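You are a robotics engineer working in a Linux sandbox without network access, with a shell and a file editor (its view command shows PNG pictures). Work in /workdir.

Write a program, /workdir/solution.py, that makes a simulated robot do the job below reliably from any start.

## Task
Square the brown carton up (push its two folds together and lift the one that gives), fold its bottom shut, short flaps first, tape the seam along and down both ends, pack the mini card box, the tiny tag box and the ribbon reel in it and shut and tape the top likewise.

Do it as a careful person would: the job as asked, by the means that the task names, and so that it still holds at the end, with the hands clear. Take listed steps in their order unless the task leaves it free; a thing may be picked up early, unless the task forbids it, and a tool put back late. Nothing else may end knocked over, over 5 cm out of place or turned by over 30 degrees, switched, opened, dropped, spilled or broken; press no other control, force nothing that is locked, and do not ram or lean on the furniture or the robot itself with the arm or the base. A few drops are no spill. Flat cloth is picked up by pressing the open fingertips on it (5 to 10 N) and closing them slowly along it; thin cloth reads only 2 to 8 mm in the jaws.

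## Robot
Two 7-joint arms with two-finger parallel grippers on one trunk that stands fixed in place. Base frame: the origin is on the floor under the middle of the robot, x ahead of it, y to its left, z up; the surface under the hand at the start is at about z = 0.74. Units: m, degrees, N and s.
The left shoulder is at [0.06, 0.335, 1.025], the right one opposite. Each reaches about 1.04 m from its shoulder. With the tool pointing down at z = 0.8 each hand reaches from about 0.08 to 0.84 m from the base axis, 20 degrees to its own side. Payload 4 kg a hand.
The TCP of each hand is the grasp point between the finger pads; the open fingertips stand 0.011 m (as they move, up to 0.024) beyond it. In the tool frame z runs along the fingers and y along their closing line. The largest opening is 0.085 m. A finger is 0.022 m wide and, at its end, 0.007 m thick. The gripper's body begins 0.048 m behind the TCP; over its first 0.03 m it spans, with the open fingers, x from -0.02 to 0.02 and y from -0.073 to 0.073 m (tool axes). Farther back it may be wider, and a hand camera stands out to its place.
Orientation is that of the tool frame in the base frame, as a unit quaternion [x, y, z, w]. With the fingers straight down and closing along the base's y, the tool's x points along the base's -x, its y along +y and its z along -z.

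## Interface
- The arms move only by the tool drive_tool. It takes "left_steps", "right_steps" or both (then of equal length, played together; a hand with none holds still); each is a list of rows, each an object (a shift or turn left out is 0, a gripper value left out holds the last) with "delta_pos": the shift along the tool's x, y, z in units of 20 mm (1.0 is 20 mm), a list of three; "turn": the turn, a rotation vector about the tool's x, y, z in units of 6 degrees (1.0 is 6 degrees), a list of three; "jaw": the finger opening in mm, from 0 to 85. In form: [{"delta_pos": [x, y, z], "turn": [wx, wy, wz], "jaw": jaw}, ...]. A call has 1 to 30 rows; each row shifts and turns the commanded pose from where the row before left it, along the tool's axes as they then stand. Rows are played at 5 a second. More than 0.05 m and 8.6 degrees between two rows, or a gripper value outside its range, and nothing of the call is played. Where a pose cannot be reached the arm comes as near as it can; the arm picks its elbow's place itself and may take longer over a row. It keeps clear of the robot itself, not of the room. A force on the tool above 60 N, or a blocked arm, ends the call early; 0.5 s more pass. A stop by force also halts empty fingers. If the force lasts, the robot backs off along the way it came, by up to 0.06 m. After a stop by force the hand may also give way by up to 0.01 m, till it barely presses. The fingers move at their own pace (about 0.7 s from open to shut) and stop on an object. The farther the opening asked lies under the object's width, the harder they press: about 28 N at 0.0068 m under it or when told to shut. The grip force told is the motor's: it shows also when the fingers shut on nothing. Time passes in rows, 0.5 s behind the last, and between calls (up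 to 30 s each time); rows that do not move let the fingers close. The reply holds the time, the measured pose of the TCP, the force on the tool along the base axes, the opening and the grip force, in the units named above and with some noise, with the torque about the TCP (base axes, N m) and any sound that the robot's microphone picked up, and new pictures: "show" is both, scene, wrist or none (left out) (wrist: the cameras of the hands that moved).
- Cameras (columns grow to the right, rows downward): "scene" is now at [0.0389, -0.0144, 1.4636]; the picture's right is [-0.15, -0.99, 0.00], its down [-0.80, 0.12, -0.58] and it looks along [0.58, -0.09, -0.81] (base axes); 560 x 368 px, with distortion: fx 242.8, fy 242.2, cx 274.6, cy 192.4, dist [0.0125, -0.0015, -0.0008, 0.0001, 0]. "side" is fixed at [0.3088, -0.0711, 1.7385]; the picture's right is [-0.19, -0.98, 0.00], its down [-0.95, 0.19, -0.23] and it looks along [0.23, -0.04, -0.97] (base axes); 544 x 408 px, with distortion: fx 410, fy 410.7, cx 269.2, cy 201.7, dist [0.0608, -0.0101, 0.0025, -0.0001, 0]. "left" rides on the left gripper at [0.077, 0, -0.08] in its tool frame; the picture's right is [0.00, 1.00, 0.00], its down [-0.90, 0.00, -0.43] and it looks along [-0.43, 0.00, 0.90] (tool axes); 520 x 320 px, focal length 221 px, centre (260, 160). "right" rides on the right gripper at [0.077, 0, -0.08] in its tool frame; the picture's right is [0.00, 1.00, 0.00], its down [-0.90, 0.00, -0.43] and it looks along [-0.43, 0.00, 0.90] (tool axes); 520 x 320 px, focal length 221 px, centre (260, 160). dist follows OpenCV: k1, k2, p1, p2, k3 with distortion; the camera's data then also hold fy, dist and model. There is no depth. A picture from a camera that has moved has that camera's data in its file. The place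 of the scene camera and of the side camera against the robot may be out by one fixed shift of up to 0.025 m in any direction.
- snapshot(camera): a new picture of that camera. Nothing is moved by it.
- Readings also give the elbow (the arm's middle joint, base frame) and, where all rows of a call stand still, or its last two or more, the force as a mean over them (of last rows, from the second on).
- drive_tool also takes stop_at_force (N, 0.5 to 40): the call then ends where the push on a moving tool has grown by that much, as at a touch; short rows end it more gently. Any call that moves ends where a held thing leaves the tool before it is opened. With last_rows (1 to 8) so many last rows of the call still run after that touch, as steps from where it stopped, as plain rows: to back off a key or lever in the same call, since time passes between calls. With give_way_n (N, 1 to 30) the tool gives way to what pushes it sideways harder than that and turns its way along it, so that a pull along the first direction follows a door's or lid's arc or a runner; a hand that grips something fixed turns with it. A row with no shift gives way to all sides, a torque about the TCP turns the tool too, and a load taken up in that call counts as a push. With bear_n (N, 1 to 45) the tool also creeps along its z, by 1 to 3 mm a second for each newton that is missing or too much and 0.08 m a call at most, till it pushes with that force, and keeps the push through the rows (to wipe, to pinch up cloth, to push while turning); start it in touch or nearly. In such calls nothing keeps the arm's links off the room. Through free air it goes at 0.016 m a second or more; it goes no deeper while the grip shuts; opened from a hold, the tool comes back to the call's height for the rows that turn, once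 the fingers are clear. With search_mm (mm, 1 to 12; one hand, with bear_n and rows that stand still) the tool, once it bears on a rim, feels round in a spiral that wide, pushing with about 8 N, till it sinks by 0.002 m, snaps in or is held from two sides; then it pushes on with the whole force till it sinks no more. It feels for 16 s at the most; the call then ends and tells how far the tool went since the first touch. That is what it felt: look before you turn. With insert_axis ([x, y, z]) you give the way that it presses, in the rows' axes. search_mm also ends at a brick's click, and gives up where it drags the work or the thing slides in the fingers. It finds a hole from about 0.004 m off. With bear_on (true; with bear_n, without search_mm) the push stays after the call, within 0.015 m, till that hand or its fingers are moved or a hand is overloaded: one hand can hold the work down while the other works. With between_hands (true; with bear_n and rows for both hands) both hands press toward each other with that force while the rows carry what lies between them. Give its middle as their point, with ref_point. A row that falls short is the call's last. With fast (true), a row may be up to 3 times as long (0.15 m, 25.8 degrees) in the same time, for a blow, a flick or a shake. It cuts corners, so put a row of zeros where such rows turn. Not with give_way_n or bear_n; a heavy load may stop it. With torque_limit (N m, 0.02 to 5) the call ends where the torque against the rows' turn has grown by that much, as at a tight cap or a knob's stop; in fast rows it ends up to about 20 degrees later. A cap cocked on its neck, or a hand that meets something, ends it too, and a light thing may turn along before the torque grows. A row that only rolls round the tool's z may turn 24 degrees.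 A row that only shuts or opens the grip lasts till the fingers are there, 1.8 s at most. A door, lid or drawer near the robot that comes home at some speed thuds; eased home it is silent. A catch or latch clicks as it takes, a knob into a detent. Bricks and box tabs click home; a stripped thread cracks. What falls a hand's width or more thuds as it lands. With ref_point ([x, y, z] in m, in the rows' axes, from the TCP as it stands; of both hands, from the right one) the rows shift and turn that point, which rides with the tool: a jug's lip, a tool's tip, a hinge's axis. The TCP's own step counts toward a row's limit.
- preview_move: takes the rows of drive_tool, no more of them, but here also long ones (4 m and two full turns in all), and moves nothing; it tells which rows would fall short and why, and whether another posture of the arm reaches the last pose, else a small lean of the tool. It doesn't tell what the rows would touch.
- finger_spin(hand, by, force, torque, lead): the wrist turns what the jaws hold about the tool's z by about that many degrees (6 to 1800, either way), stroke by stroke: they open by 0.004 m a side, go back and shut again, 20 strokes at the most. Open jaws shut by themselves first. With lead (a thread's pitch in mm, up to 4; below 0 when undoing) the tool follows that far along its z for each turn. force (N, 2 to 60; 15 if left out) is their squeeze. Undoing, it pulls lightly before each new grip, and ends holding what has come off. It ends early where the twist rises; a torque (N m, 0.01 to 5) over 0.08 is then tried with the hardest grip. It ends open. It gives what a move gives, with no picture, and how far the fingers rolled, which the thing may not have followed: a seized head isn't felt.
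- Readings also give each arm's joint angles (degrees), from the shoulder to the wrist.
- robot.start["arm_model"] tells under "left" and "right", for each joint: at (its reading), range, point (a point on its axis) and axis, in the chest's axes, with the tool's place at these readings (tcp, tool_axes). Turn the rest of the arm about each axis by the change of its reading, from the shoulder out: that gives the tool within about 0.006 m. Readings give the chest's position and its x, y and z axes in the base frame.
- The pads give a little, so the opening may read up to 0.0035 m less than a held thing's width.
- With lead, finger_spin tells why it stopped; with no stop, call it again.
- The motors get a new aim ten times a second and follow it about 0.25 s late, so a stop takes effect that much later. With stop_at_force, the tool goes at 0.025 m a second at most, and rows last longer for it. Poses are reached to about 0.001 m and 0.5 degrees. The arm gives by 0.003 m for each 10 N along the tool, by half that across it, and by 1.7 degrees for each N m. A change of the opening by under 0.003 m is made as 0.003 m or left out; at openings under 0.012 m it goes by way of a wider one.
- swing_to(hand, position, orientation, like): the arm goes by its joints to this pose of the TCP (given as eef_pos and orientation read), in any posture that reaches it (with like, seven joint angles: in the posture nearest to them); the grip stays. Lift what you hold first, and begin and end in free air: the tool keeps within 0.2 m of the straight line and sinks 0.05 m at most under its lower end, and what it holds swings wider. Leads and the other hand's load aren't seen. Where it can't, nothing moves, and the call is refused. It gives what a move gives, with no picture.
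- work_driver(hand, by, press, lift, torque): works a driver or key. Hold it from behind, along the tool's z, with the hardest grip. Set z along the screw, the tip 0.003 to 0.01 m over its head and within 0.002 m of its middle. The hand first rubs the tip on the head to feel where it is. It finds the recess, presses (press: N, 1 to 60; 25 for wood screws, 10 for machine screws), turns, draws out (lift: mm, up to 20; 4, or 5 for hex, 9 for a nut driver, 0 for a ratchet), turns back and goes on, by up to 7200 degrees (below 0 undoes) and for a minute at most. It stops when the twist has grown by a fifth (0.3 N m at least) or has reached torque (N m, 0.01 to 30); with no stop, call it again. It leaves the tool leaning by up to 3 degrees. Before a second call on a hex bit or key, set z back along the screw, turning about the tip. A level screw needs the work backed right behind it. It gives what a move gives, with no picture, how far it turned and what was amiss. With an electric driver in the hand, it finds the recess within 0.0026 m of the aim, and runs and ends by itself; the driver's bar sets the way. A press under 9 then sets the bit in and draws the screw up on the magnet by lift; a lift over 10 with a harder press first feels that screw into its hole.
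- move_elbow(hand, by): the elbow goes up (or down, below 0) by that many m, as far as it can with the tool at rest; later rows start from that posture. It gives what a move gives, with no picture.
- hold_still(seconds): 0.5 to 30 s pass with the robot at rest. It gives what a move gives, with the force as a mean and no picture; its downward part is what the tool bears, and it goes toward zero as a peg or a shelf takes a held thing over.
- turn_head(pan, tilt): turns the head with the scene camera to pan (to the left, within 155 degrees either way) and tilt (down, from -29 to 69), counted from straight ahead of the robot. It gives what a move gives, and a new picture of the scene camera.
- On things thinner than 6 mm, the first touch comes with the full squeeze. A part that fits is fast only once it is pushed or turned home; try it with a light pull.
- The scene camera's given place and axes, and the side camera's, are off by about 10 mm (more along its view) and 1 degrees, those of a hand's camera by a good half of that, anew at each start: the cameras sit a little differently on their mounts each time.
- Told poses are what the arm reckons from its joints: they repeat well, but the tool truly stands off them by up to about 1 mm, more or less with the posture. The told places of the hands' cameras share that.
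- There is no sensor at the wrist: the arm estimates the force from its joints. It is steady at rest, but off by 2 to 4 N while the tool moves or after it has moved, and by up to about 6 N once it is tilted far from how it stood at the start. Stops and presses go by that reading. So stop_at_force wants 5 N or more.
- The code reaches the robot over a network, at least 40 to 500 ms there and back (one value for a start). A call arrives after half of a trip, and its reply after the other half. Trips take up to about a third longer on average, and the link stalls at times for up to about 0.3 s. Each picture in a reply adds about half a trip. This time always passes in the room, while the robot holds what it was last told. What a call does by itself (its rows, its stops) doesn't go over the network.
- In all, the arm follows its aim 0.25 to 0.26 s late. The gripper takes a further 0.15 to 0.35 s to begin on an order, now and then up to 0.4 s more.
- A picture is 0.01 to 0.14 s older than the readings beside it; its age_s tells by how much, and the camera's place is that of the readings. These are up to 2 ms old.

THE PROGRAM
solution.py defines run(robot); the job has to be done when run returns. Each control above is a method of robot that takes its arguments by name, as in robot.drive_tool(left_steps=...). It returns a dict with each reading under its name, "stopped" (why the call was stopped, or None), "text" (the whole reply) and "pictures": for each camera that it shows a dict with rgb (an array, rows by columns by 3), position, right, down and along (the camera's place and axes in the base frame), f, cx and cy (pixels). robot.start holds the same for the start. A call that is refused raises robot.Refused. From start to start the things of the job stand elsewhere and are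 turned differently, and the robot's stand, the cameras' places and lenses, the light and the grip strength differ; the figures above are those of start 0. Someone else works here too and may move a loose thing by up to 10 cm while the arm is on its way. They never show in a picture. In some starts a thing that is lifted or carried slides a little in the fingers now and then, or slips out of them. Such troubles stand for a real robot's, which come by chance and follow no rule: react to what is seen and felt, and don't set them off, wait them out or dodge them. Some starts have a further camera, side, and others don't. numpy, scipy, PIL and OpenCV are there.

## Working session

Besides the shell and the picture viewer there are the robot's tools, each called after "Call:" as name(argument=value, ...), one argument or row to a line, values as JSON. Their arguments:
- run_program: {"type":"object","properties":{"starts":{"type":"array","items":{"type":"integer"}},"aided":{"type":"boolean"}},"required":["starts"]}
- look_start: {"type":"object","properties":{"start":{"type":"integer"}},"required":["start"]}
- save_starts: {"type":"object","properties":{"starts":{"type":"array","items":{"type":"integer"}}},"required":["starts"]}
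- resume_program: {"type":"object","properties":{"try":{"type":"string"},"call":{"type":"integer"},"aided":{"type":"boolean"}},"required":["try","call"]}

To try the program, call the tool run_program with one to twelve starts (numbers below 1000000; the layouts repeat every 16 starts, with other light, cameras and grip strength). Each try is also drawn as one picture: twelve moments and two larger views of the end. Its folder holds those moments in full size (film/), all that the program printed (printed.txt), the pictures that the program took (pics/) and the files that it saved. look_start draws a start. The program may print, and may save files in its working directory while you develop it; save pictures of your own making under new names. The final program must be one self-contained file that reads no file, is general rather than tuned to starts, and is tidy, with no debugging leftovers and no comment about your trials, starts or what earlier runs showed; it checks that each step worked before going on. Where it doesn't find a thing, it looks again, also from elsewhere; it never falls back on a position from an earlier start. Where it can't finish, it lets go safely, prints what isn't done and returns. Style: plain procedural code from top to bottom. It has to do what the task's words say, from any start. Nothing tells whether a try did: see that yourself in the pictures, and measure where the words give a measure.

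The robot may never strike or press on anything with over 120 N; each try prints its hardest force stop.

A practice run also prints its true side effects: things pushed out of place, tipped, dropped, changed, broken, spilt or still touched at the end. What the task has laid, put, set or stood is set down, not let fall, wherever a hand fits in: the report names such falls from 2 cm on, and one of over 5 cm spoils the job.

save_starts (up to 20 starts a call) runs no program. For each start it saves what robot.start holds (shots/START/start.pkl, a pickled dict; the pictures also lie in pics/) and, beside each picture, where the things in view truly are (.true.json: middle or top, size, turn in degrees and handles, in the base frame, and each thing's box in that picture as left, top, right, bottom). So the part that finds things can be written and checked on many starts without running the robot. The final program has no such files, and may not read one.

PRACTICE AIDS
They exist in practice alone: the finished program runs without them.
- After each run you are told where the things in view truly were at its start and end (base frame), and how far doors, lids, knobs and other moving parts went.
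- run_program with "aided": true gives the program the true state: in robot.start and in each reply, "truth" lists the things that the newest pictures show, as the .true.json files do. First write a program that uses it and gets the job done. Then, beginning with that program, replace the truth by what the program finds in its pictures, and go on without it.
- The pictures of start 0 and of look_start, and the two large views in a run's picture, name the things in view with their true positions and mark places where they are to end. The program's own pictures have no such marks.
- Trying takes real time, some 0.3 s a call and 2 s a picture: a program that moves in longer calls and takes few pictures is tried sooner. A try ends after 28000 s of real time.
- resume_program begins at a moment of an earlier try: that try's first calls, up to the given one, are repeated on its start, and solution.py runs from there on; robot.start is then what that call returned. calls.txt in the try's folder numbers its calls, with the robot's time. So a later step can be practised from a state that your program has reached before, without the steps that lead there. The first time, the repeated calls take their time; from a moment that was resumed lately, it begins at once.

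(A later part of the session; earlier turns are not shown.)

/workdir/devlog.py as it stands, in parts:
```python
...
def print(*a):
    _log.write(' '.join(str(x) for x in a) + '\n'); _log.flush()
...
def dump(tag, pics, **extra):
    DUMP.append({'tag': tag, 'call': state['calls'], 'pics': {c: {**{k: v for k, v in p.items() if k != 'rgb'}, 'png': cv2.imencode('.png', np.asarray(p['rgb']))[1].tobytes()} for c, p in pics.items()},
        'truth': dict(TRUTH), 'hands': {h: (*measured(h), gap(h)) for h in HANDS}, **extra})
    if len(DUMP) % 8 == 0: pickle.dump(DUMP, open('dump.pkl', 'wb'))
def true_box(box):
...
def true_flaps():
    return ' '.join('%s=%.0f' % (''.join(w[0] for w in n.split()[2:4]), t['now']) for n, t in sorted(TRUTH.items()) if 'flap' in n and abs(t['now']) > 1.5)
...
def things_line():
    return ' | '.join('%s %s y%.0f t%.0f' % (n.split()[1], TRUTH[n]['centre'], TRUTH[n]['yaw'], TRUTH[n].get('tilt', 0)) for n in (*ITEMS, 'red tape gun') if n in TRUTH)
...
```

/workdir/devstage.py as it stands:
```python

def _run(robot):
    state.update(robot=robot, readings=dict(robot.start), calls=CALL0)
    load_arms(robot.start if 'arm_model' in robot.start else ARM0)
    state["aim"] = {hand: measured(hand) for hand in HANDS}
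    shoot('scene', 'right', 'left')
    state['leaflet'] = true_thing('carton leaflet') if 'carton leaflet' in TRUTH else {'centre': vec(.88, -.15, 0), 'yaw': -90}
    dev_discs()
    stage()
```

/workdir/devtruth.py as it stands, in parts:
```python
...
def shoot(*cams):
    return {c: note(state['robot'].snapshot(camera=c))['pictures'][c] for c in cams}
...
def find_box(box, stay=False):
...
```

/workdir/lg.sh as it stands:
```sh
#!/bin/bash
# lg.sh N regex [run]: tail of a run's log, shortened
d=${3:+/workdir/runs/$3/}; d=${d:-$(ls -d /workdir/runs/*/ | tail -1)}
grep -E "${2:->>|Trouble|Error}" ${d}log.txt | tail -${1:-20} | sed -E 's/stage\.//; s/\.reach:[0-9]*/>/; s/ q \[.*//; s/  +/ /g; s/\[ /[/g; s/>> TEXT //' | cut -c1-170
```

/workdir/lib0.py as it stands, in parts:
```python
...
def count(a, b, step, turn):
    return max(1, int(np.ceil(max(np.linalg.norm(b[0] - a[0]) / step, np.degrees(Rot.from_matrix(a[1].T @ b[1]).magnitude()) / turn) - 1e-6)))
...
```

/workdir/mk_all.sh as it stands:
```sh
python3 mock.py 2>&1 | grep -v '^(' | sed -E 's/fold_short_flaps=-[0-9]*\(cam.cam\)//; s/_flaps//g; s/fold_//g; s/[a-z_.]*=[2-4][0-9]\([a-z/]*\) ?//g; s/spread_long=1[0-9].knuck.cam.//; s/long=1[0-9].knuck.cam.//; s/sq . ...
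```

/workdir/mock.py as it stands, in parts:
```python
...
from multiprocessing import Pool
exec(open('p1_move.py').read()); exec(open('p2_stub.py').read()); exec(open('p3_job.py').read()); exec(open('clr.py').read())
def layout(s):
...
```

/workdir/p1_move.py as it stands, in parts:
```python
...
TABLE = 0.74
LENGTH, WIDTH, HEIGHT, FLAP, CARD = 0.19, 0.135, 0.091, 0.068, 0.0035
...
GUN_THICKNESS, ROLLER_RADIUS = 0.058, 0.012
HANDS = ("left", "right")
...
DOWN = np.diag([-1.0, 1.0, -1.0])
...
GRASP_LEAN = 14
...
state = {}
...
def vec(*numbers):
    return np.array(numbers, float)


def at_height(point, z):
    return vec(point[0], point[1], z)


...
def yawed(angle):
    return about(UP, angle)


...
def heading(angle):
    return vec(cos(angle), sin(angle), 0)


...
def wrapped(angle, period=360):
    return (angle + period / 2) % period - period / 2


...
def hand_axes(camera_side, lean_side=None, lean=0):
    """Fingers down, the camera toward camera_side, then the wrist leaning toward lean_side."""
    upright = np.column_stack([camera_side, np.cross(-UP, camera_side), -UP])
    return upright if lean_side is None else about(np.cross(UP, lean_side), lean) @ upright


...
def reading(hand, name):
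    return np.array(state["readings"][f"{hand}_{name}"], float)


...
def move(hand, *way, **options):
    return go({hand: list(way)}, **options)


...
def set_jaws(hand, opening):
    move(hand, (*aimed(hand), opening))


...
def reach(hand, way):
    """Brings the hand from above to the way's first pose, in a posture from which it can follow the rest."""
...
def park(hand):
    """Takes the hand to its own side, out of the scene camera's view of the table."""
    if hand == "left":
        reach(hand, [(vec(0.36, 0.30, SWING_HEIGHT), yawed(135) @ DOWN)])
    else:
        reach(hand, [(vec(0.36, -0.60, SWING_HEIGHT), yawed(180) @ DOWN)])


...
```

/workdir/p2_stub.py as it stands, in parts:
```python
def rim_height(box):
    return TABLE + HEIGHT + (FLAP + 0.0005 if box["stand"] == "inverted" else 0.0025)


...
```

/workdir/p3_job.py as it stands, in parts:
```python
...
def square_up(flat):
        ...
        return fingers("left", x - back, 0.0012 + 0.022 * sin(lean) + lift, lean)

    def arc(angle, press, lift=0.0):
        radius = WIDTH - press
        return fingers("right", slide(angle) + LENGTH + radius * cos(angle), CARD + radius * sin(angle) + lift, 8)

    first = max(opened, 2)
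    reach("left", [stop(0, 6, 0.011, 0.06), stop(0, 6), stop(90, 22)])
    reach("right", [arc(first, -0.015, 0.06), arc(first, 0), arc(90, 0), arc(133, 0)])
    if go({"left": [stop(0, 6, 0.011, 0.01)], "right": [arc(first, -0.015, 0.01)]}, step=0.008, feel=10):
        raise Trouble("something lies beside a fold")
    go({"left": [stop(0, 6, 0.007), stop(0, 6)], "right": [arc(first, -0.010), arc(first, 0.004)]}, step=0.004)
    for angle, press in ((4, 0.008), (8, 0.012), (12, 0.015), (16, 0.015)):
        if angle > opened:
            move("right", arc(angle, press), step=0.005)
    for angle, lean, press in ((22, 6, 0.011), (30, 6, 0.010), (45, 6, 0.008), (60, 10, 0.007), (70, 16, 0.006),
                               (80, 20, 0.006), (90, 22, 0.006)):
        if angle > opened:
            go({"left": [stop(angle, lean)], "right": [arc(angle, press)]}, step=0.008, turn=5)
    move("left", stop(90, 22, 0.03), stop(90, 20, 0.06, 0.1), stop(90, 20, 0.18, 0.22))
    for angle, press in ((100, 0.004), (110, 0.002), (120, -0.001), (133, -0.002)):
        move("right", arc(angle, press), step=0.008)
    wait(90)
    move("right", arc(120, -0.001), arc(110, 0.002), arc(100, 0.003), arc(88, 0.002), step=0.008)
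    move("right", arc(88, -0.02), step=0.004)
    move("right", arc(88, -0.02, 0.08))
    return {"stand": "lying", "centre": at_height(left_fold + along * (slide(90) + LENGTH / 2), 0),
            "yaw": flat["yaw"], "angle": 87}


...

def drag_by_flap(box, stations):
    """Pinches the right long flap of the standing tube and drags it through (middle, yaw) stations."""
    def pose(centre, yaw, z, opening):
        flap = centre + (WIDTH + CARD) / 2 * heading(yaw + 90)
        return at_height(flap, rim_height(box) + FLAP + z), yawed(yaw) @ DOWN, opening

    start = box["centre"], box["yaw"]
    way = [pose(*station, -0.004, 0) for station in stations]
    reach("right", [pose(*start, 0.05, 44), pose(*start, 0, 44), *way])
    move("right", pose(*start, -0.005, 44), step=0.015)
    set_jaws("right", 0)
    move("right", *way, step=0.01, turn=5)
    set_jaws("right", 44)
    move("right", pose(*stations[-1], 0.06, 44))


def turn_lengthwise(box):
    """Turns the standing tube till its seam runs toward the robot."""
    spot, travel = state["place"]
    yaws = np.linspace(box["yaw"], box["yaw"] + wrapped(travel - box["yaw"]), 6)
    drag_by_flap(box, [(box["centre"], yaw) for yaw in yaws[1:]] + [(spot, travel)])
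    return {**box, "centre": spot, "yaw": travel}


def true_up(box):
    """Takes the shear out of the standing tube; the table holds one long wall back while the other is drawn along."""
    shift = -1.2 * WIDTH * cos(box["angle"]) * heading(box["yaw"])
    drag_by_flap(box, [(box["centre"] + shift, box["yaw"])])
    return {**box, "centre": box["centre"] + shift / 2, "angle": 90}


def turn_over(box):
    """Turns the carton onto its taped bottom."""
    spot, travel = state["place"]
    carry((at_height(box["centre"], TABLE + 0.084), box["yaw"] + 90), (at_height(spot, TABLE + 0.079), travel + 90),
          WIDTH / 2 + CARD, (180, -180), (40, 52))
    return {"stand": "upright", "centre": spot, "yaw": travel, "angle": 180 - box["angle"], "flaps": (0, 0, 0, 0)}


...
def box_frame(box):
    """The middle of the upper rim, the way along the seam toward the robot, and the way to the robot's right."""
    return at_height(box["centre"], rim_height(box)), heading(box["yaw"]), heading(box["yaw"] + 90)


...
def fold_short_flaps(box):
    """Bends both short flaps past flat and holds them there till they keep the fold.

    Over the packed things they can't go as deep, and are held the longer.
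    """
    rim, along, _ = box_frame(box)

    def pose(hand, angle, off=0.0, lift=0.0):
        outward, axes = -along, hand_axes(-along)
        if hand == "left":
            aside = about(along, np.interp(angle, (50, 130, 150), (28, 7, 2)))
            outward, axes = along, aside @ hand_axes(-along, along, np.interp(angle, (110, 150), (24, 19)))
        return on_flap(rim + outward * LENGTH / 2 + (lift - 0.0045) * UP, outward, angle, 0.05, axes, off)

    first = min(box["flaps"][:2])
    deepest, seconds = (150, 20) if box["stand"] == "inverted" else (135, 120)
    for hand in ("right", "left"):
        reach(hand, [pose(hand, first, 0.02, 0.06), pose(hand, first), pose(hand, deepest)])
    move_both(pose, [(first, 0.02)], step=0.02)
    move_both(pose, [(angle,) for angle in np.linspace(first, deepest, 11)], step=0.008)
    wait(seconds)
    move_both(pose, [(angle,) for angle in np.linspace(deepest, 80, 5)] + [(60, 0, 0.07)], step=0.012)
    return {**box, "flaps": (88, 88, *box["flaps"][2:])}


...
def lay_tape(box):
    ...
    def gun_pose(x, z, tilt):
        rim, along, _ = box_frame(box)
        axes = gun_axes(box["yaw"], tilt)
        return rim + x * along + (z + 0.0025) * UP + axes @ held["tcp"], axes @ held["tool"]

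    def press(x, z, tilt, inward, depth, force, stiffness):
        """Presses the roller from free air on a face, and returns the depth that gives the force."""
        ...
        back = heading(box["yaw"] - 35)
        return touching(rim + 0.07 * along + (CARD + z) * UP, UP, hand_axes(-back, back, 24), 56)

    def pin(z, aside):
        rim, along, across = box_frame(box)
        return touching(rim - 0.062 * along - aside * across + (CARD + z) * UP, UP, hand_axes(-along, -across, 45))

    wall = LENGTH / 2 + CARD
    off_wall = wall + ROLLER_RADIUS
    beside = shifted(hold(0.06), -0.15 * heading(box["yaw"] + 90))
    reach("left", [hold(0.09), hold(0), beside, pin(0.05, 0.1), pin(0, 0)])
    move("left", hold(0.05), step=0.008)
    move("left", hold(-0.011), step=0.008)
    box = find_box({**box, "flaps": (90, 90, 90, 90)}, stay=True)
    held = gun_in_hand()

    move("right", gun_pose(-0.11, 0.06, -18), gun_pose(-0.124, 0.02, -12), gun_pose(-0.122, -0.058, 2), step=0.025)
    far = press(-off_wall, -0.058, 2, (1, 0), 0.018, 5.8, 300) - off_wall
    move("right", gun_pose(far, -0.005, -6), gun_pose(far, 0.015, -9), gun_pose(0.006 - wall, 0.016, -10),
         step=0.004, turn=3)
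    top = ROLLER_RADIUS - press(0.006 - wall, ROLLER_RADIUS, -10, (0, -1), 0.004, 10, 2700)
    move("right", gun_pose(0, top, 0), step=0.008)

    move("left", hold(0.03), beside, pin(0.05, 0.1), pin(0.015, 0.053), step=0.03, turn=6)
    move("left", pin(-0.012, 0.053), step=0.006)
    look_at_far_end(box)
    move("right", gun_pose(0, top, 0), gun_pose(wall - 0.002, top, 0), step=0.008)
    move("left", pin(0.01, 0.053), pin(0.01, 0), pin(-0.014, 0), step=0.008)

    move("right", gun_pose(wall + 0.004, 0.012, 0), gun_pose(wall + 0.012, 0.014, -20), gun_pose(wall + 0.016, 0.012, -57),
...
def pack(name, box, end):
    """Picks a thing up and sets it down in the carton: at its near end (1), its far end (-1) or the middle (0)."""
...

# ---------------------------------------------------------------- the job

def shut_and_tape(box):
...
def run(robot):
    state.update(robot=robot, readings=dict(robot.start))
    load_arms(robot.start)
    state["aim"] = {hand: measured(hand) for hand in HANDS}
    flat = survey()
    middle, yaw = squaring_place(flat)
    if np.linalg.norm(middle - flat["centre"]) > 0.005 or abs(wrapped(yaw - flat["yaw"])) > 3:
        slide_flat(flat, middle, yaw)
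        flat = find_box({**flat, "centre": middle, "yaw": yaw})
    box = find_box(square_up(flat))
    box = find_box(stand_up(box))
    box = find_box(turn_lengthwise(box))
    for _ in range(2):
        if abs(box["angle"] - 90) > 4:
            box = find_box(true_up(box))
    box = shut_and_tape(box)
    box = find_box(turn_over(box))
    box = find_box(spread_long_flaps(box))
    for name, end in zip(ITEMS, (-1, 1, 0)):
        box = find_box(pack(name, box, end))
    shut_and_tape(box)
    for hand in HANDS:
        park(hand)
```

View /workdir/tmp/v.png

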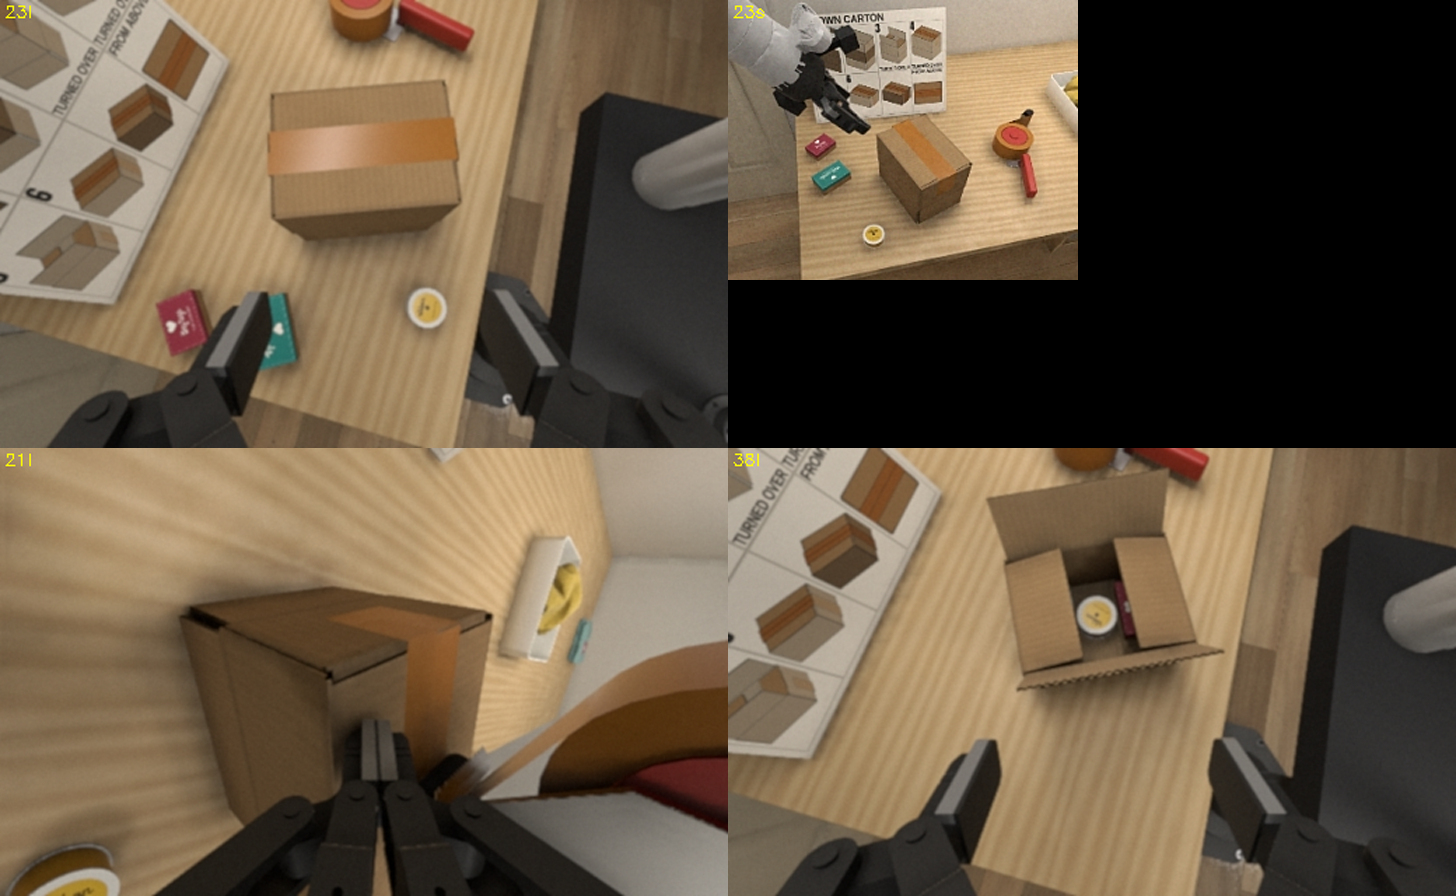

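```bash
cd /workdir && python3 - <<'E'
s=open('p3_job.py').read()
def sub(a,b,new):
    global s
    i=s.index(a); j=s.index(b,i); s=s[:i]+new+s[j:]
def rep(a,b):
    global s
    assert s.count(a)==1,(a,s.count(a)); s=s.replace(a,b)
sub('def drag_by_flap','def turn_over','''def turn_lengthwise(box):
    """Turns the standing tube by a long flap till its seam runs toward the robot."""
    spot, travel = state["place"]
    centre, yaw = box["centre"], travel + wrapped(box["yaw"] - travel - 30, 180) + 30

    def pose(middle, now, z, opening):
        flap = middle + (WIDTH + CARD) / 2 * heading(now + 90)
        return at_height(flap, rim_height(box) + FLAP + z), yawed(now) @ DOWN, opening

    way = [pose(centre, now, -0.004, 0) for now in np.linspace(yaw, travel, 6)] + [pose(spot, travel, -0.004, 0)]
    reach("right", [pose(centre, yaw, 0.05, 44), *way])
    move("right", pose(centre, yaw, -0.005, 44), step=0.015)
    set_jaws("right", 0)
    move("right", *way[1:], step=0.01, turn=5)
    set_jaws("right", 44)
    move("right", pose(spot, travel, 0.06, 44))
    return {**box, "centre": spot, "yaw": travel}


''')
rep('''    for _ in range(2):
        if abs(box["angle"] - 90) > 4:
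            box = find_box(true_up(box))
''','')
rep('arc(133, 0)','arc(137, 0)'); rep('(133, -0.002)','(130, -0.002), (137, -0.002)'); rep('wait(90)','wait(100)')
rep('(150, 20) if box["stand"] == "inverted" else (135, 120)','(152, 25) if box["stand"] == "inverted" else (148, 90)')
rep('''    move("right", gun_pose(far, -0.005, -6), gun_pose(far, 0.015, -9), gun_pose(0.006 - wall, 0.016, -10),
         step=0.004, turn=3)
    top = ROLLER_RADIUS - press(0.006 - wall, ROLLER_RADIUS, -10, (0, -1), 0.004, 10, 2700)
''','''    move("right", gun_pose(far, -0.005, -6), gun_pose(far, 0.015, -9), gun_pose(0.008 - wall, top, -10), step=0.004, turn=3)
''')
rep("    off_wall = wall + ROLLER_RADIUS\n","    off_wall, top = wall + ROLLER_RADIUS, ROLLER_RADIUS - 0.005\n")
rep('''# ---------------------------------------------------------------- the job''','''def make_room(box):
    """Opens the fingers between the two boxes, which slides them to the ends of the carton."""
    rim, _, across = box_frame(box)

    def pose(z, opening):
        return at_height(rim + 0.005 * across, TABLE + 0.046 + z), hand_axes(across, -across, GRASP_LEAN), opening

    reach("left", [pose(0.19, 15), pose(0, 15)])
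    move("left", pose(0.05, 15), step=0.02)
    if not move("left", pose(0, 15), step=0.008, feel=8):
        move("left", *[pose(0, opening) for opening in (30, 45, 55, 63)])
        set_jaws("left", 40)
    move("left", pose(0.19, 40), step=0.025)
    return box


# ---------------------------------------------------------------- the job''')
rep('''        box = find_box(pack(name, box, end))
''','''        if end == 0:
            make_room(box)
        box = find_box(pack(name, box, end))
''')
open('p3_job.py','w').write(s)
E
cat > st.py <<'E'
CALL0 = 298
_wait = wait
def wait(s):
    if s > 20:
        _wait(2); shoot('scene'); print('>> hold0', true_flaps(), reading('left', 'force').round(), reading('right', 'force').round()); _wait(s - 2); dump('hold', shoot('scene', 'left', 'right')); print('>> hold1', true_flaps(), things_line())
    else: _wait(s)
def stage():
    box = find_box({'stand': 'upright', 'yaw': 204, 'centre': vec(.494, -.199, 0), 'flaps': (0, 0, -25, -25)})
    state['place'] = vec(.497, -.203, 0), 204
    make_room(box); box = find_box(box); print('>>', things_line())
    box = find_box(pack('ribbon reel', box, 0)); print('>>', things_line())
    shut_and_tape(box)
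    for h in HANDS: park(h)
    dump('end', shoot('scene'))
E
./mk.sh p1_move.py p2_stub.py p3_job.py devlog.py devtruth.py devarm.py devstage.py st.py; grep -n "^29[6-9]\|^ *29[6-9]" runs/043_start101/calls.txt | cut -c1-100
```

```text
296:296 861.6 s drive_tool
297:297 861.9 s snapshot
298:298 862.1 s snapshot
299:299 863.4 s drive_tool
```

Call:
resume_program(
  try="043_start101",
  call=298,
  aided=true,
)

```text
start 101: the program ran to its end; ended at 865 s after 4 calls; force stops 0; side effects: order tags is still touched; picture: runs/044_start101/film.png
truly, at the start (base frame, m): brown carton middle [0.559, -0.2, 0.742], turned -96.0 degrees; mini card box middle [0.574, 0.035, 0.756], turned 119.0 degrees; brown carton inside top [0.519, -0.195, 0.811], turned -96.0 degrees; tiny tag box middle [0.694, 0.056, 0.754], turned -52.0 degrees; ribbon reel middle [0.376, -0.049, 0.753], turned -87.0 degrees; brown carton back bottom flap middle [0.465, -0.325, 0.75], turned to 0.0 degrees (shut 90.0, open 0.0); brown carton back wall middle [0.545, -0.334, 0.75], turned to 178.0 degrees (shut 90.0, open 0.0); brown carton front bottom flap middle [0.479, -0.191, 0.742], turned to 0.0 degrees (shut 90.0, open 0.0); brown carton left bottom flap middle [0.486, -0.164, 0.748], turned to 0.0 degrees (shut 90.0, open 0.0); brown carton back top flap middle [0.624, -0.342, 0.75], turned to 0.0 degrees (shut 90.0, open 0.0); red tape gun middle [0.552, -0.499, 0.769], turned -16.0 degrees; brown carton left wall middle [0.562, -0.172, 0.748], turned to 2.0 degrees (shut 90.0, open 0.0); brown carton front top flap middle [0.638, -0.208, 0.742], turned to 0.0 degrees (shut 90.0, open 0.0); brown carton left top flap middle [0.637, -0.18, 0.748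], turned to 0.0 degrees (shut 90.0, open 0.0)
truly, at the end (base frame, m): brown carton middle [0.466, -0.136, 0.787], turned 23.0 degrees; mini card box middle [0.549, -0.186, 0.763], turned 113.0 degrees; brown carton inside top [0.493, -0.2, 0.748], turned 23.0 degrees; tiny tag box middle [0.463, -0.222, 0.989], turned -67.0 degrees; ribbon reel middle [0.376, -0.049, 0.753], turned -87.0 degrees; brown carton left top flap middle [0.406, -0.237, 0.864], turned to -0.0 degrees (shut 90.0, open 0.0); brown carton back top flap middle [0.529, -0.276, 0.864], turned to -25.8 degrees (shut 90.0, open 0.0); brown carton front top flap middle [0.461, -0.124, 0.865], turned to -22.2 degrees (shut 90.0, open 0.0); brown carton right top flap middle [0.584, -0.161, 0.864], turned to 0.0 degrees (shut 90.0, open 0.0); brown carton left wall middle [0.406, -0.237, 0.787], turned to 88.8 degrees (shut 90.0, open 0.0); brown carton back wall middle [0.523, -0.263, 0.787], turned to 91.2 degrees (shut 90.0, open 0.0); brown carton right wall middle [0.584, -0.162, 0.787], turned to 88.8 degrees (shut 90.0, open 0.0); brown carton left bottom flap middle [0.437, -0.223, 0.746], turned to 89.9 degrees (shut 90.0, open 0.0); brown carton back bottom flap middle [0.51, -0.231, 0.742], turned to 90.0 degrees (shut 90.0, open 0.0); brown carton front bottom flap middle [0.48, -0.168, 0.742], turned to 90.3 degrees (shut 90.0, open 0.0); brown carton right bottom flap middle [0.552, -0.176, 0.746], turned to 89.9 degrees (shut 90.0, open 0.0)
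truly, parts that move: brown carton back bottom flap turns from 90 (shut) to 0 (open) degrees: 0 at the start, -3.5 to 90.4 on the way, 90 at the end; brown carton back wall turns from 90 (shut) to 0 (open) degrees: 178 at the start, 47.3 to 178 on the way, 91.2 at the end; brown carton front bottom flap turns from 90 (shut) to 0 (open) degrees: 0 at the start, -1.5 to 90.4 on the way, 90.3 at the end; brown carton left bottom flap turns from 90 (shut) to 0 (open) degrees: 0 at the start, 0 to 138.2 on the way, 89.9 at the end; brown carton back top flap turns from 90 (shut) to 0 (open) degrees: 0 at the start, -50.7 to 2.7 on the way, -25.8 at the end; brown carton left wall turns from 90 (shut) to 0 (open) degrees: 2 at the start, 2 to 132.7 on the way, 88.8 at the end; brown carton front top flap turns from 90 (shut) to 0 (open) degrees: 0 at the start, -44.6 to 1.2 on the way, -22.2 at the end; brown carton left top flap turns from 90 (shut) to 0 (open) degrees: 0 at the start, 0 to 0 on the way, -0 at the end
```

```bash
cd /workdir; ./lg.sh 50 '>>|Trouble|heard' | sed 's/bb=90 //; s/fb=90 //; s/lb=90 //; s/rb=90//' | cut -c1-150
```

```text
>> ERROR Traceback (most recent call last):
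>> END real 9 s card [0.549, -0.186, 0.763] y113 t0 | tag [0.463, -0.222, 0.989] y-67 t25 | reel [0.376, -0.049, 0.753] y-87 t0 bt=-26 ft=-22 
```

```bash
cd /workdir && tail -8 runs/044_start101/log.txt | cut -c1-160; cat runs/044_start101/calls.txt | tail -5
```

```text
    reach('left', [box_viewpoint(box)])
                   ~~~~~~~~~~~~~^^^^^
  File "solution.py", line 406, in box_viewpoint
    height = {"lying": 0.07 * sin(box["angle"]), "inverted": 0.125, "upright": 0.08}[box["stand"]]
                                  ~~~^^^^^^^^^
KeyError: 'angle'

>> END real 9 s card [0.549, -0.186, 0.763] y113 t0 | tag [0.463, -0.222, 0.989] y-67 t25 | reel [0.376, -0.049, 0.753] y-87 t0 bb=90 bt=-26 fb=90 ft=-22 lb=90 
298 862.1 s snapshot
299 862.5 s snapshot
300 862.9 s snapshot
301 863.2 s snapshot
302 864.6 s drive_tool
```

```bash
cd /workdir && python3 - <<'E'
s=open('st.py').read()
i=s.index('def stage')
s=s[:i]+'''def stage():
    global pick_up
    box = true_box({'stand': 'upright', 'yaw': 204, 'flaps': (0, 0, -25, -25)})
    state['place'] = vec(.497, -.203, 0), 204
    real = pick_up; pick_up = lambda n: None
    pack('tiny tag box', box, 1); pick_up = real; shoot('scene', 'left'); print('>>', things_line())
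    make_room(box); box = find_box(box); print('>>', things_line())
    box = find_box(pack('ribbon reel', box, 0)); print('>>', things_line())
    shut_and_tape(box)
    for h in HANDS: park(h)
    dump('end', shoot('scene'))
'''
open('st.py','w').write(s)
E
./mk.sh p1_move.py p2_stub.py p3_job.py devlog.py devtruth.py devarm.py devstage.py st.py
```

```text
(no output)
```

Call:
resume_program(
  try="043_start101",
  call=298,
  aided=true,
)

```text
start 101: the program ran to its end; ended at 1292 s after 146 calls; force stops 0; side effects: none; picture: runs/045_start101/film.png
truly, at the start (base frame, m): brown carton middle [0.559, -0.2, 0.742], turned -96.0 degrees; mini card box middle [0.574, 0.035, 0.756], turned 119.0 degrees; brown carton inside top [0.519, -0.195, 0.811], turned -96.0 degrees; tiny tag box middle [0.694, 0.056, 0.754], turned -52.0 degrees; ribbon reel middle [0.376, -0.049, 0.753], turned -87.0 degrees; brown carton back bottom flap middle [0.465, -0.325, 0.75], turned to 0.0 degrees (shut 90.0, open 0.0); brown carton back wall middle [0.545, -0.334, 0.75], turned to 178.0 degrees (shut 90.0, open 0.0); brown carton front bottom flap middle [0.479, -0.191, 0.742], turned to 0.0 degrees (shut 90.0, open 0.0); brown carton left bottom flap middle [0.486, -0.164, 0.748], turned to 0.0 degrees (shut 90.0, open 0.0); brown carton back top flap middle [0.624, -0.342, 0.75], turned to 0.0 degrees (shut 90.0, open 0.0); red tape gun middle [0.552, -0.499, 0.769], turned -16.0 degrees; brown carton left wall middle [0.562, -0.172, 0.748], turned to 2.0 degrees (shut 90.0, open 0.0); brown carton front top flap middle [0.638, -0.208, 0.742], turned to 0.0 degrees (shut 90.0, open 0.0); brown carton left top flap middle [0.637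, -0.18, 0.748], turned to 0.0 degrees (shut 90.0, open 0.0)
truly, at the end (base frame, m): brown carton middle [0.476, -0.127, 0.787], turned 25.0 degrees; mini card box middle [0.569, -0.17, 0.763], turned 115.0 degrees; tiny tag box middle [0.449, -0.227, 0.761], turned -63.0 degrees; ribbon reel middle [0.508, -0.199, 0.756], turned -21.0 degrees; red tape gun middle [0.555, -0.497, 0.769], turned -16.0 degrees
truly, parts that move: brown carton back bottom flap turns from 90 (shut) to 0 (open) degrees: 0 at the start, 0 to 90 on the way, 90 at the end; brown carton back wall turns from 90 (shut) to 0 (open) degrees: 178 at the start, 90.5 to 178 on the way, 90.5 at the end; brown carton front bottom flap turns from 90 (shut) to 0 (open) degrees: 0 at the start, 0 to 90.3 on the way, 90 at the end; brown carton left bottom flap turns from 90 (shut) to 0 (open) degrees: 0 at the start, 0 to 89.9 on the way, 89.7 at the end; brown carton back top flap turns from 90 (shut) to 0 (open) degrees: 0 at the start, -25.8 to 90.3 on the way, 90.2 at the end; brown carton left wall turns from 90 (shut) to 0 (open) degrees: 2 at the start, 2 to 89.5 on the way, 89.5 at the end; brown carton front top flap turns from 90 (shut) to 0 (open) degrees: 0 at the start, -22.2 to 90.4 on the way, 90.4 at the end; brown carton left top flap turns from 90 (shut) to 0 (open) degrees: 0 at the start, 0 to 138.4 on the way, 90 at the end
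```

```bash
cd /workdir; ./lg.sh 50 '>>|Trouble|heard' | sed 's/bb=90 //; s/fb=90 //; s/lb=90 //; s/rb=90//' | cut -c1-150
```

```text
>> #304 t866 box upright [0.494 -0.199] z0.788 y203 a91.2 d [0. 0.] 0 bt=-26 ft=-22 
>> card [0.549, -0.186, 0.763] y113 t0 | tag [0.447, -0.23, 0.761] y-66 t0 | reel [0.376, -0.049, 0.753] y-87 t0
>> #323 t901 box upright [0.496 -0.197] z0.788 y203 a91.2 d [2. 2.] 0 bt=-26 ft=-22 
>> card [0.563, -0.18, 0.763] y114 t0 | tag [0.436, -0.234, 0.761] y-66 t0 | reel [0.376, -0.049, 0.753] y-87 t0
>> item card [0.563, -0.18, 0.763] y114 t0 | tag [0.436, -0.234, 0.761] y-66 t0 | reel [0.376, -0.049, 0.753] y-87 t0
>> item card [0.563, -0.18, 0.763] y114 t0 | tag [0.436, -0.234, 0.761] y-66 t0 | reel [0.376, -0.049, 0.753] y-87 t0
>> #335 t924 box upright [0.496 -0.197] z0.788 y203 a91.2 d [0. 0.] 0 bt=-26 ft=-22 
>> #345 t944 box upright [0.497 -0.191] z0.788 y203 a91.2 d [1. 6.] 0 bt=-26 ft=-22 
>> card [0.561, -0.174, 0.763] y113 t0 | tag [0.439, -0.226, 0.761] y-64 t0 | reel [0.5, -0.2, 0.757] y-21 t0
>> hold0 bt=-26 ft=-22 lt=135  rt=136 [3. 20. 7.] [-10. -18. 9.]
>> hold1 bt=-26 ft=-22 lt=138  rt=136 card [0.566, -0.173, 0.763] y116 t0 | tag [0.446, -0.23, 0.761] y-62 t0 | reel [0.505, -0.202, 0.756] y-19 t0
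>> #367 t1087 box upright [0.503 -0.193] z0.788 y205 a91.3 d [5. -2.] 2 bt=-26 ft=-22 lt=84  rt=82
>> hold0 bt=90 ft=86 lt=90  rt=90 [1. 7. 5.] [0. -2. 5.]
>> hold1 bt=90 ft=87 lt=90  rt=90 card [0.566, -0.171, 0.763] y115 t0 | tag [0.446, -0.229, 0.761] y-63 t0 | reel [0.505, -0.2, 0.756] y-20 t0 | ta
>> #386 t1154 box upright [0.503 -0.192] z0.788 y205 a90.5 d [0. 2.] 0 bt=53 ft=51 lt=87  rt=87
>> gun [0.553, -0.498, 0.769] -16.0
>> #401 t1185 box upright [0.503 -0.192] z0.788 y205 a90.5 d [0. 0.] 0 bt=53 ft=51 lt=87  rt=87
>> #408 t1199 box upright [0.503 -0.192] z0.788 y205 a90.5 d [0. 0.] 0 bt=90 ft=90 lt=90  rt=90
>> #409 held [-0.0606 -0.0166 -0.0056] rot [-0. 33.4 0.4] roller [0.388 -0.448 0.917]
heard: rip
>> press (1, 0) 0.018 5.904447194367862
heard: rip, snap, rip, rip, rip
heard: rip
heard: rip, rip
>> #421 held [-0.06 -0.0159 -0.0061] rot [0.1 33.1 -0.1] roller [0.398 -0.241 0.845]
heard: rip
>> press (-1, 0) 0.011 4.33301992209639
>> press (-1, 0) 0.01361532078367677 5.680600427534997
heard: rip, rip, snap, rip
heard: snap
>> #441 t1286 box upright [0.506 -0.19 ] z0.788 y205 a90.5 d [3. 2.] 0 bt=90 ft=90 lt=90  rt=90
>> END real 867 s card [0.569, -0.17, 0.763] y115 t0 | tag [0.449, -0.227, 0.761] y-63 t0 | reel [0.508, -0.199, 0.756] y-21 t0 | tape [0.555, -0.497,
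```

```bash
cd /workdir && python3 dv.py 045_start101 | tr '\n' ';' | cut -c1-600; echo; grep -h "fold_short" runs/043_start10[136]/log.txt runs/045_start101/log.txt | grep -v reach | awk 'NR%6==3||NR%6==4' | cut -c1-150 | sed -E 's/  +/ /g'; ./lg.sh 24 'lay_tape|heard' | cut -c1-120; python3 dv.py 045_start101 2 1.4 6l 6s@150,60,400,260 14l 17s@150,60,400,260
```

```text
0:box#304sl 1:box#323sl 2:item#325l 3:item#328l 4:box#335sl 5:box#345sl 6:hold#360slr 7:box#367sl 8:hold#379slr 9:box#386sl 10:gun#388r 11:box#401sl 12:box#408sl 13:held#409r 14:far#417l 15:held#421r 16:box#441sl 17:end#444s;

 #146 t446 .fold_short_flaps:673 l [ 0.448 -0.222 0.883] e [9 9 4] 3.3 F [ 3 21 4] T [-2.3 0.1 0.7] g0.0 q [ 57 56 -16 51 33 73 -104]
 #146 t446 .fold_short_flaps:673 r [ 0.548 -0.189 0.874] e [ -1 -11 -2] 2.4 F [ -4 -18 0] T [ 1.8 -0.2 1. ] g0.0 q [-15 48 -53 88 39 63 -20]
 #337 t948 .fold_short_flaps:673 l [ 0.451 -0.216 0.824] e [7 7 3] 2.1 F [ 2 14 6] T [-1.6 -0. 0.4] g0.0 q [ 57 56 -15 63 39 59 -110]
 #337 t948 .fold_short_flaps:673 r [ 0.538 -0.189 0.819] e [-1 -8 0] 1.7 F [ -2 -13 2] T [ 1.2 -0.2 0.8] g0.0 q [-14 52 -51 93 45 57 -28]
 #95 t337 .fold_short_flaps:673 l [ 0.408 -0.153 0.881] e [5 9 3] 3.3 F [-1 16 2] T [-1.6 -0.4 0.8] g0.0 q [ 56 48 -16 70 33 68 -119]
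 #95 t337 .fold_short_flaps:673 r [ 0.503 -0.101 0.875] e [ 1 -10 -2] 2.6 F [ 0 -17 -1] T [ 1.7 -0.1 0.8] g0.0 q [ -3 46 -51 90 37 61 -20]
 #143 t420 .fold_short_flaps:673 l [ 0.409 -0.218 0.882] e [7 8 3] 3.5 F [ 2 18 4] T [-1.6 0.1 1. ] g0.0 q [ 60 55 -15 54 32 75 -114]
 #143 t420 .fold_short_flaps:673 r [ 0.504 -0.171 0.874] e [ 0 -11 -2] 2.9 F [ -4 -20 1] T [ 2.1 -0.4 0.9] g0.0 q [-16 46 -57 96 41 61 -20]
 #352 t972 stage.fold_short_flaps:661 l [ 0.447 -0.207 0.818] e [8 9 5] 3.2 F [ 3 20 7] T [-2.4 -0. 0.6] g0.0 q [ 56 57 -15 62 36 62 -10
 #352 t972 stage.fold_short_flaps:661 r [ 0.546 -0.178 0.815] e [-3 -9 3] 2.8 F [-10 -18 10] T [ 1.8 -0.4 0.8] g0.0 q [-13 53 -52 91 46 57 -28
heard: rip
 #412 t1214 lay_tape:812 r [0.58 -0.15 1.052] e [-1 -1 4] 0.2 F [3 1 2] T [0. 0.4 0.6] g22.0
heard: rip, snap, rip, rip, rip
 #413 t1217 lay_tape:813 r [0.53 -0.172 1.05 ] e [-1 0 4] 0.5 F [4 1 4] T [0.3 0.6 0.6] g22.0
heard: rip
 #415 t1223 lay_tape:815 l [0.532 -0.107 0.872] e [0 0 0] 0.3 F [2 6 1] T [-0.7 0.3 -0.3] g0.0
 #416 t1224 lay_tape:816 l [0.532 -0.106 0.855] e [1 0 9] 0.9 F [-1 9 14] T [-0.8 0.2 -0.2] g0.0
 #418 t1228 lay_tape:818 r [0.444 -0.214 1.045] e [0 -1 0] 0.6 F [3 -1 -3] T [-0.1 0.9 0.6] g21.5
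heard: rip, rip
 #419 t1232 lay_tape:819 l [0.555 -0.156 0.854] e [1 -1 11] 1.0 F [-1 9 14] T [-0.9 0.3 -0.3] g0.0
 #420 t1238 lay_tape:821 r [0.26 -0.298 0.985] e [0 1 -2] 0.1 F [4 2 -5] T [0.1 0.6 0.8] g22.0
 #422 t1240 lay_tape:824 r [0.258 -0.298 0.968] e [1 1 -2] 0.4 F [4 2 -6] T [0.2 0.7 0.9] g22.0
 #423 t1241 lay_tape.settle:297 r [0.257 -0.299 0.97 ] e [0 0 0] 0.1 F [5 2 -7] T [0.3 0.6 0.7] g22.0
 #424 t1243 lay_tape:825 r [0.272 -0.292 0.971] e [-2 0 1] 1.3 F [-1 0 -6] T [-0.3 0.9 0.5] g22.0
heard: rip
 #425 t1244 lay_tape:825 r [0.274 -0.29 0.971] e [-2 0 0] 1.5 F [-2 0 -6] T [-0.4 1.1 0.5] g22.3
 #426 t1248 lay_tape:826 r [0.274 -0.29 0.914] e [-2 0 -1] 1.2 F [1 0 -6] T [-0.1 1.1 0.8] g22.9
heard: rip, rip, snap, rip
 #427 t1250 lay_tape:829 r [0.295 -0.281 0.936] e [-1 0 0] 0.6 F [4 1 -5] T [-0.3 0.9 0.8] g22.9
 #428 t1252 lay_tape:829 r [0.314 -0.271 0.954] e [-3 1 1] 0.7 F [0 0 -2] T [-0.2 0.9 0.6] g22.9
heard: snap
 #429 t1254 lay_tape:832 r [0.274 -0.291 0.952] e [-1 0 0] 0.4 F [4 2 -6] T [0.2 0.8 0.7] g22.0
 #430 t1258 lay_tape:833 r [0.42 -0.44 1.12] e [0 0 0] 0.5 F [3 3 -5] T [-0.2 0.5 0.3] g22.0
 #431 t1259 lay_tape:834 l [0.512 -0.063 0.958] e [0 0 0] 0.3 F [2 4 -1] T [-0.6 0.1 -0.3] g0.0
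```

View /workdir/tmp/v.png

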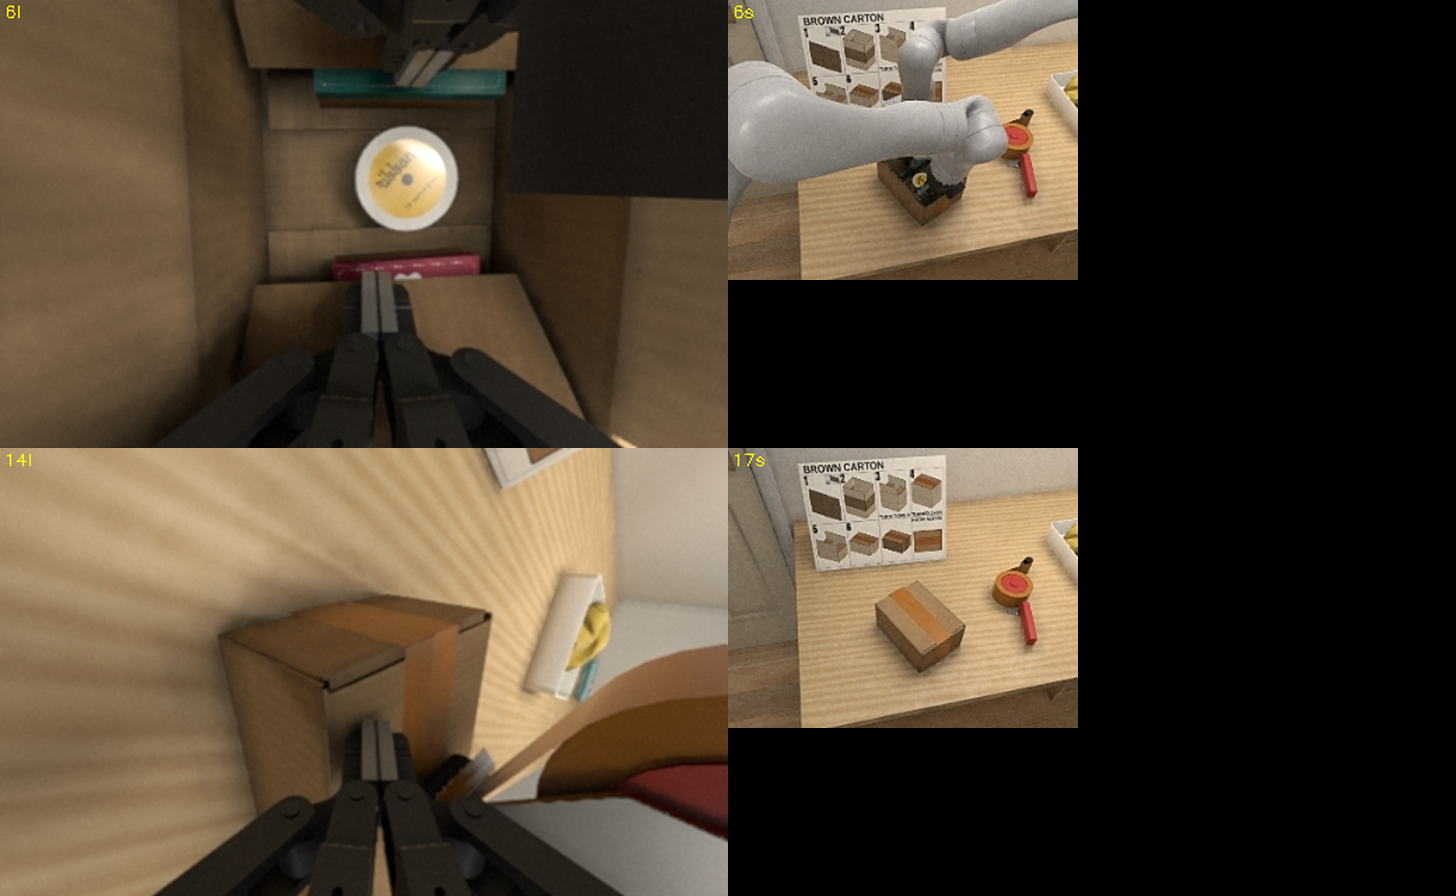

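```bash
cd /workdir && python3 - <<'E'
s=open('p3_job.py').read()
def rep(a,b):
    global s
    assert s.count(a)==1,(a,s.count(a)); s=s.replace(a,b)
rep('outward, axes = -along, hand_axes(-along)\n','outward, axes = -along, hand_axes(-along, -along, 15)\n')
rep('np.interp(angle, (50, 130, 150), (28, 7, 2))','np.interp(angle, (30, 110, 150), (24, 6, 0))')
open('p3_job.py','w').write(s)
E
sed -i 's/s\/fold_short_flaps=-\[0-9\]\*\\(cam.cam\\)\/\/; //' mk_all.sh; sed -i 's/fold_short_flaps=-\[0-9\]\*/XXXX/' mk_all.sh; bash mk_all.sh 2>&1 | tail -20 | cut -c1-260
```

```text
0 t=269 BLE the right arm can't reach its work in ['shut_and_tape', 'short', 'reach']	 low: 	 near: | 7 swings
2 t=267 BLE the right arm can't reach its work in ['shut_and_tape', 'short', 'reach']	 low: 	 near: | 8 swings
6 t=304 BLE the right arm can't reach its work in ['shut_and_tape', 'short', 'reach']	 low: 	 near: | 9 swings
7 t=268 BLE the right arm can't reach its work in ['shut_and_tape', 'short', 'reach']	 low: 	 near: | 7 swings
8 t=266 BLE the right arm can't reach its work in ['shut_and_tape', 'short', 'reach']	 low: 	 near: | 8 swings
10 t=1017 B [ 0.45 -0.19] 212	 low: park.reach:r=5(q6) short.reach:r=3(q6) turn_over.carry.reach:r=1(q6) turn_over.carry:l~=-25(q6)	 near: short.reach=-31(hand/upper) short.reach.swing=-33(knuck/upper) short=-26(hand/upper) long=19(tip/tip) | 28 swings
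12 t=312 BLE the right arm can't reach its work in ['shut_and_tape', 'short', 'reach']	 low: 	 near: | 16 swings
```

```bash
cd /workdir && sed -i 's/outward, axes = -along, hand_axes(-along, -along, 15)/outward, axes = -along, hand_axes(-along, -along, np.interp(angle, (35, 80), (0, 14)))/; s/np.interp(angle, (30, 110, 150), (24, 6, 0))/np.interp(angle, (50, 130, 150), (28, 7, 2))/' p3_job.py; bash mk_all.sh 2>&1 | tail -20 | cut -c1-260 | sed 's/low:.*near:/near:/'
```

```text
0 t=1000 B [ 0.49 -0.21] 204	 near: short=0(fore/upper) long=19(tip/tip) | 31 swings
2 t=1001 B [ 0.48 -0.18] 208	 near: short=0(fore/upper) long=19(tip/tip) | 33 swings
6 t=1030 B [ 0.5 -0.21] 204	 near: short=0(fore/upper) long=19(tip/tip) | 35 swings
7 t=1009 B [ 0.45 -0.12] 216	 near: short=-1(fore/upper) long=19(tip/tip) | 30 swings
8 t=1021 B [ 0.47 -0.14] 214	 near: short=0(fore/upper) long=19(tip/tip) | 36 swings
10 t=1019 B [ 0.45 -0.19] 212	 near: short.reach=18(hand/upper) short.reach.swing=12(cam/upper) short=-12(fore/upper) long=19(tip/tip) | 29 swings
12 t=1034 B [ 0.49 -0.21] 204	 near: short=0(fore/upper) long=19(tip/tip) | 40 swings
```

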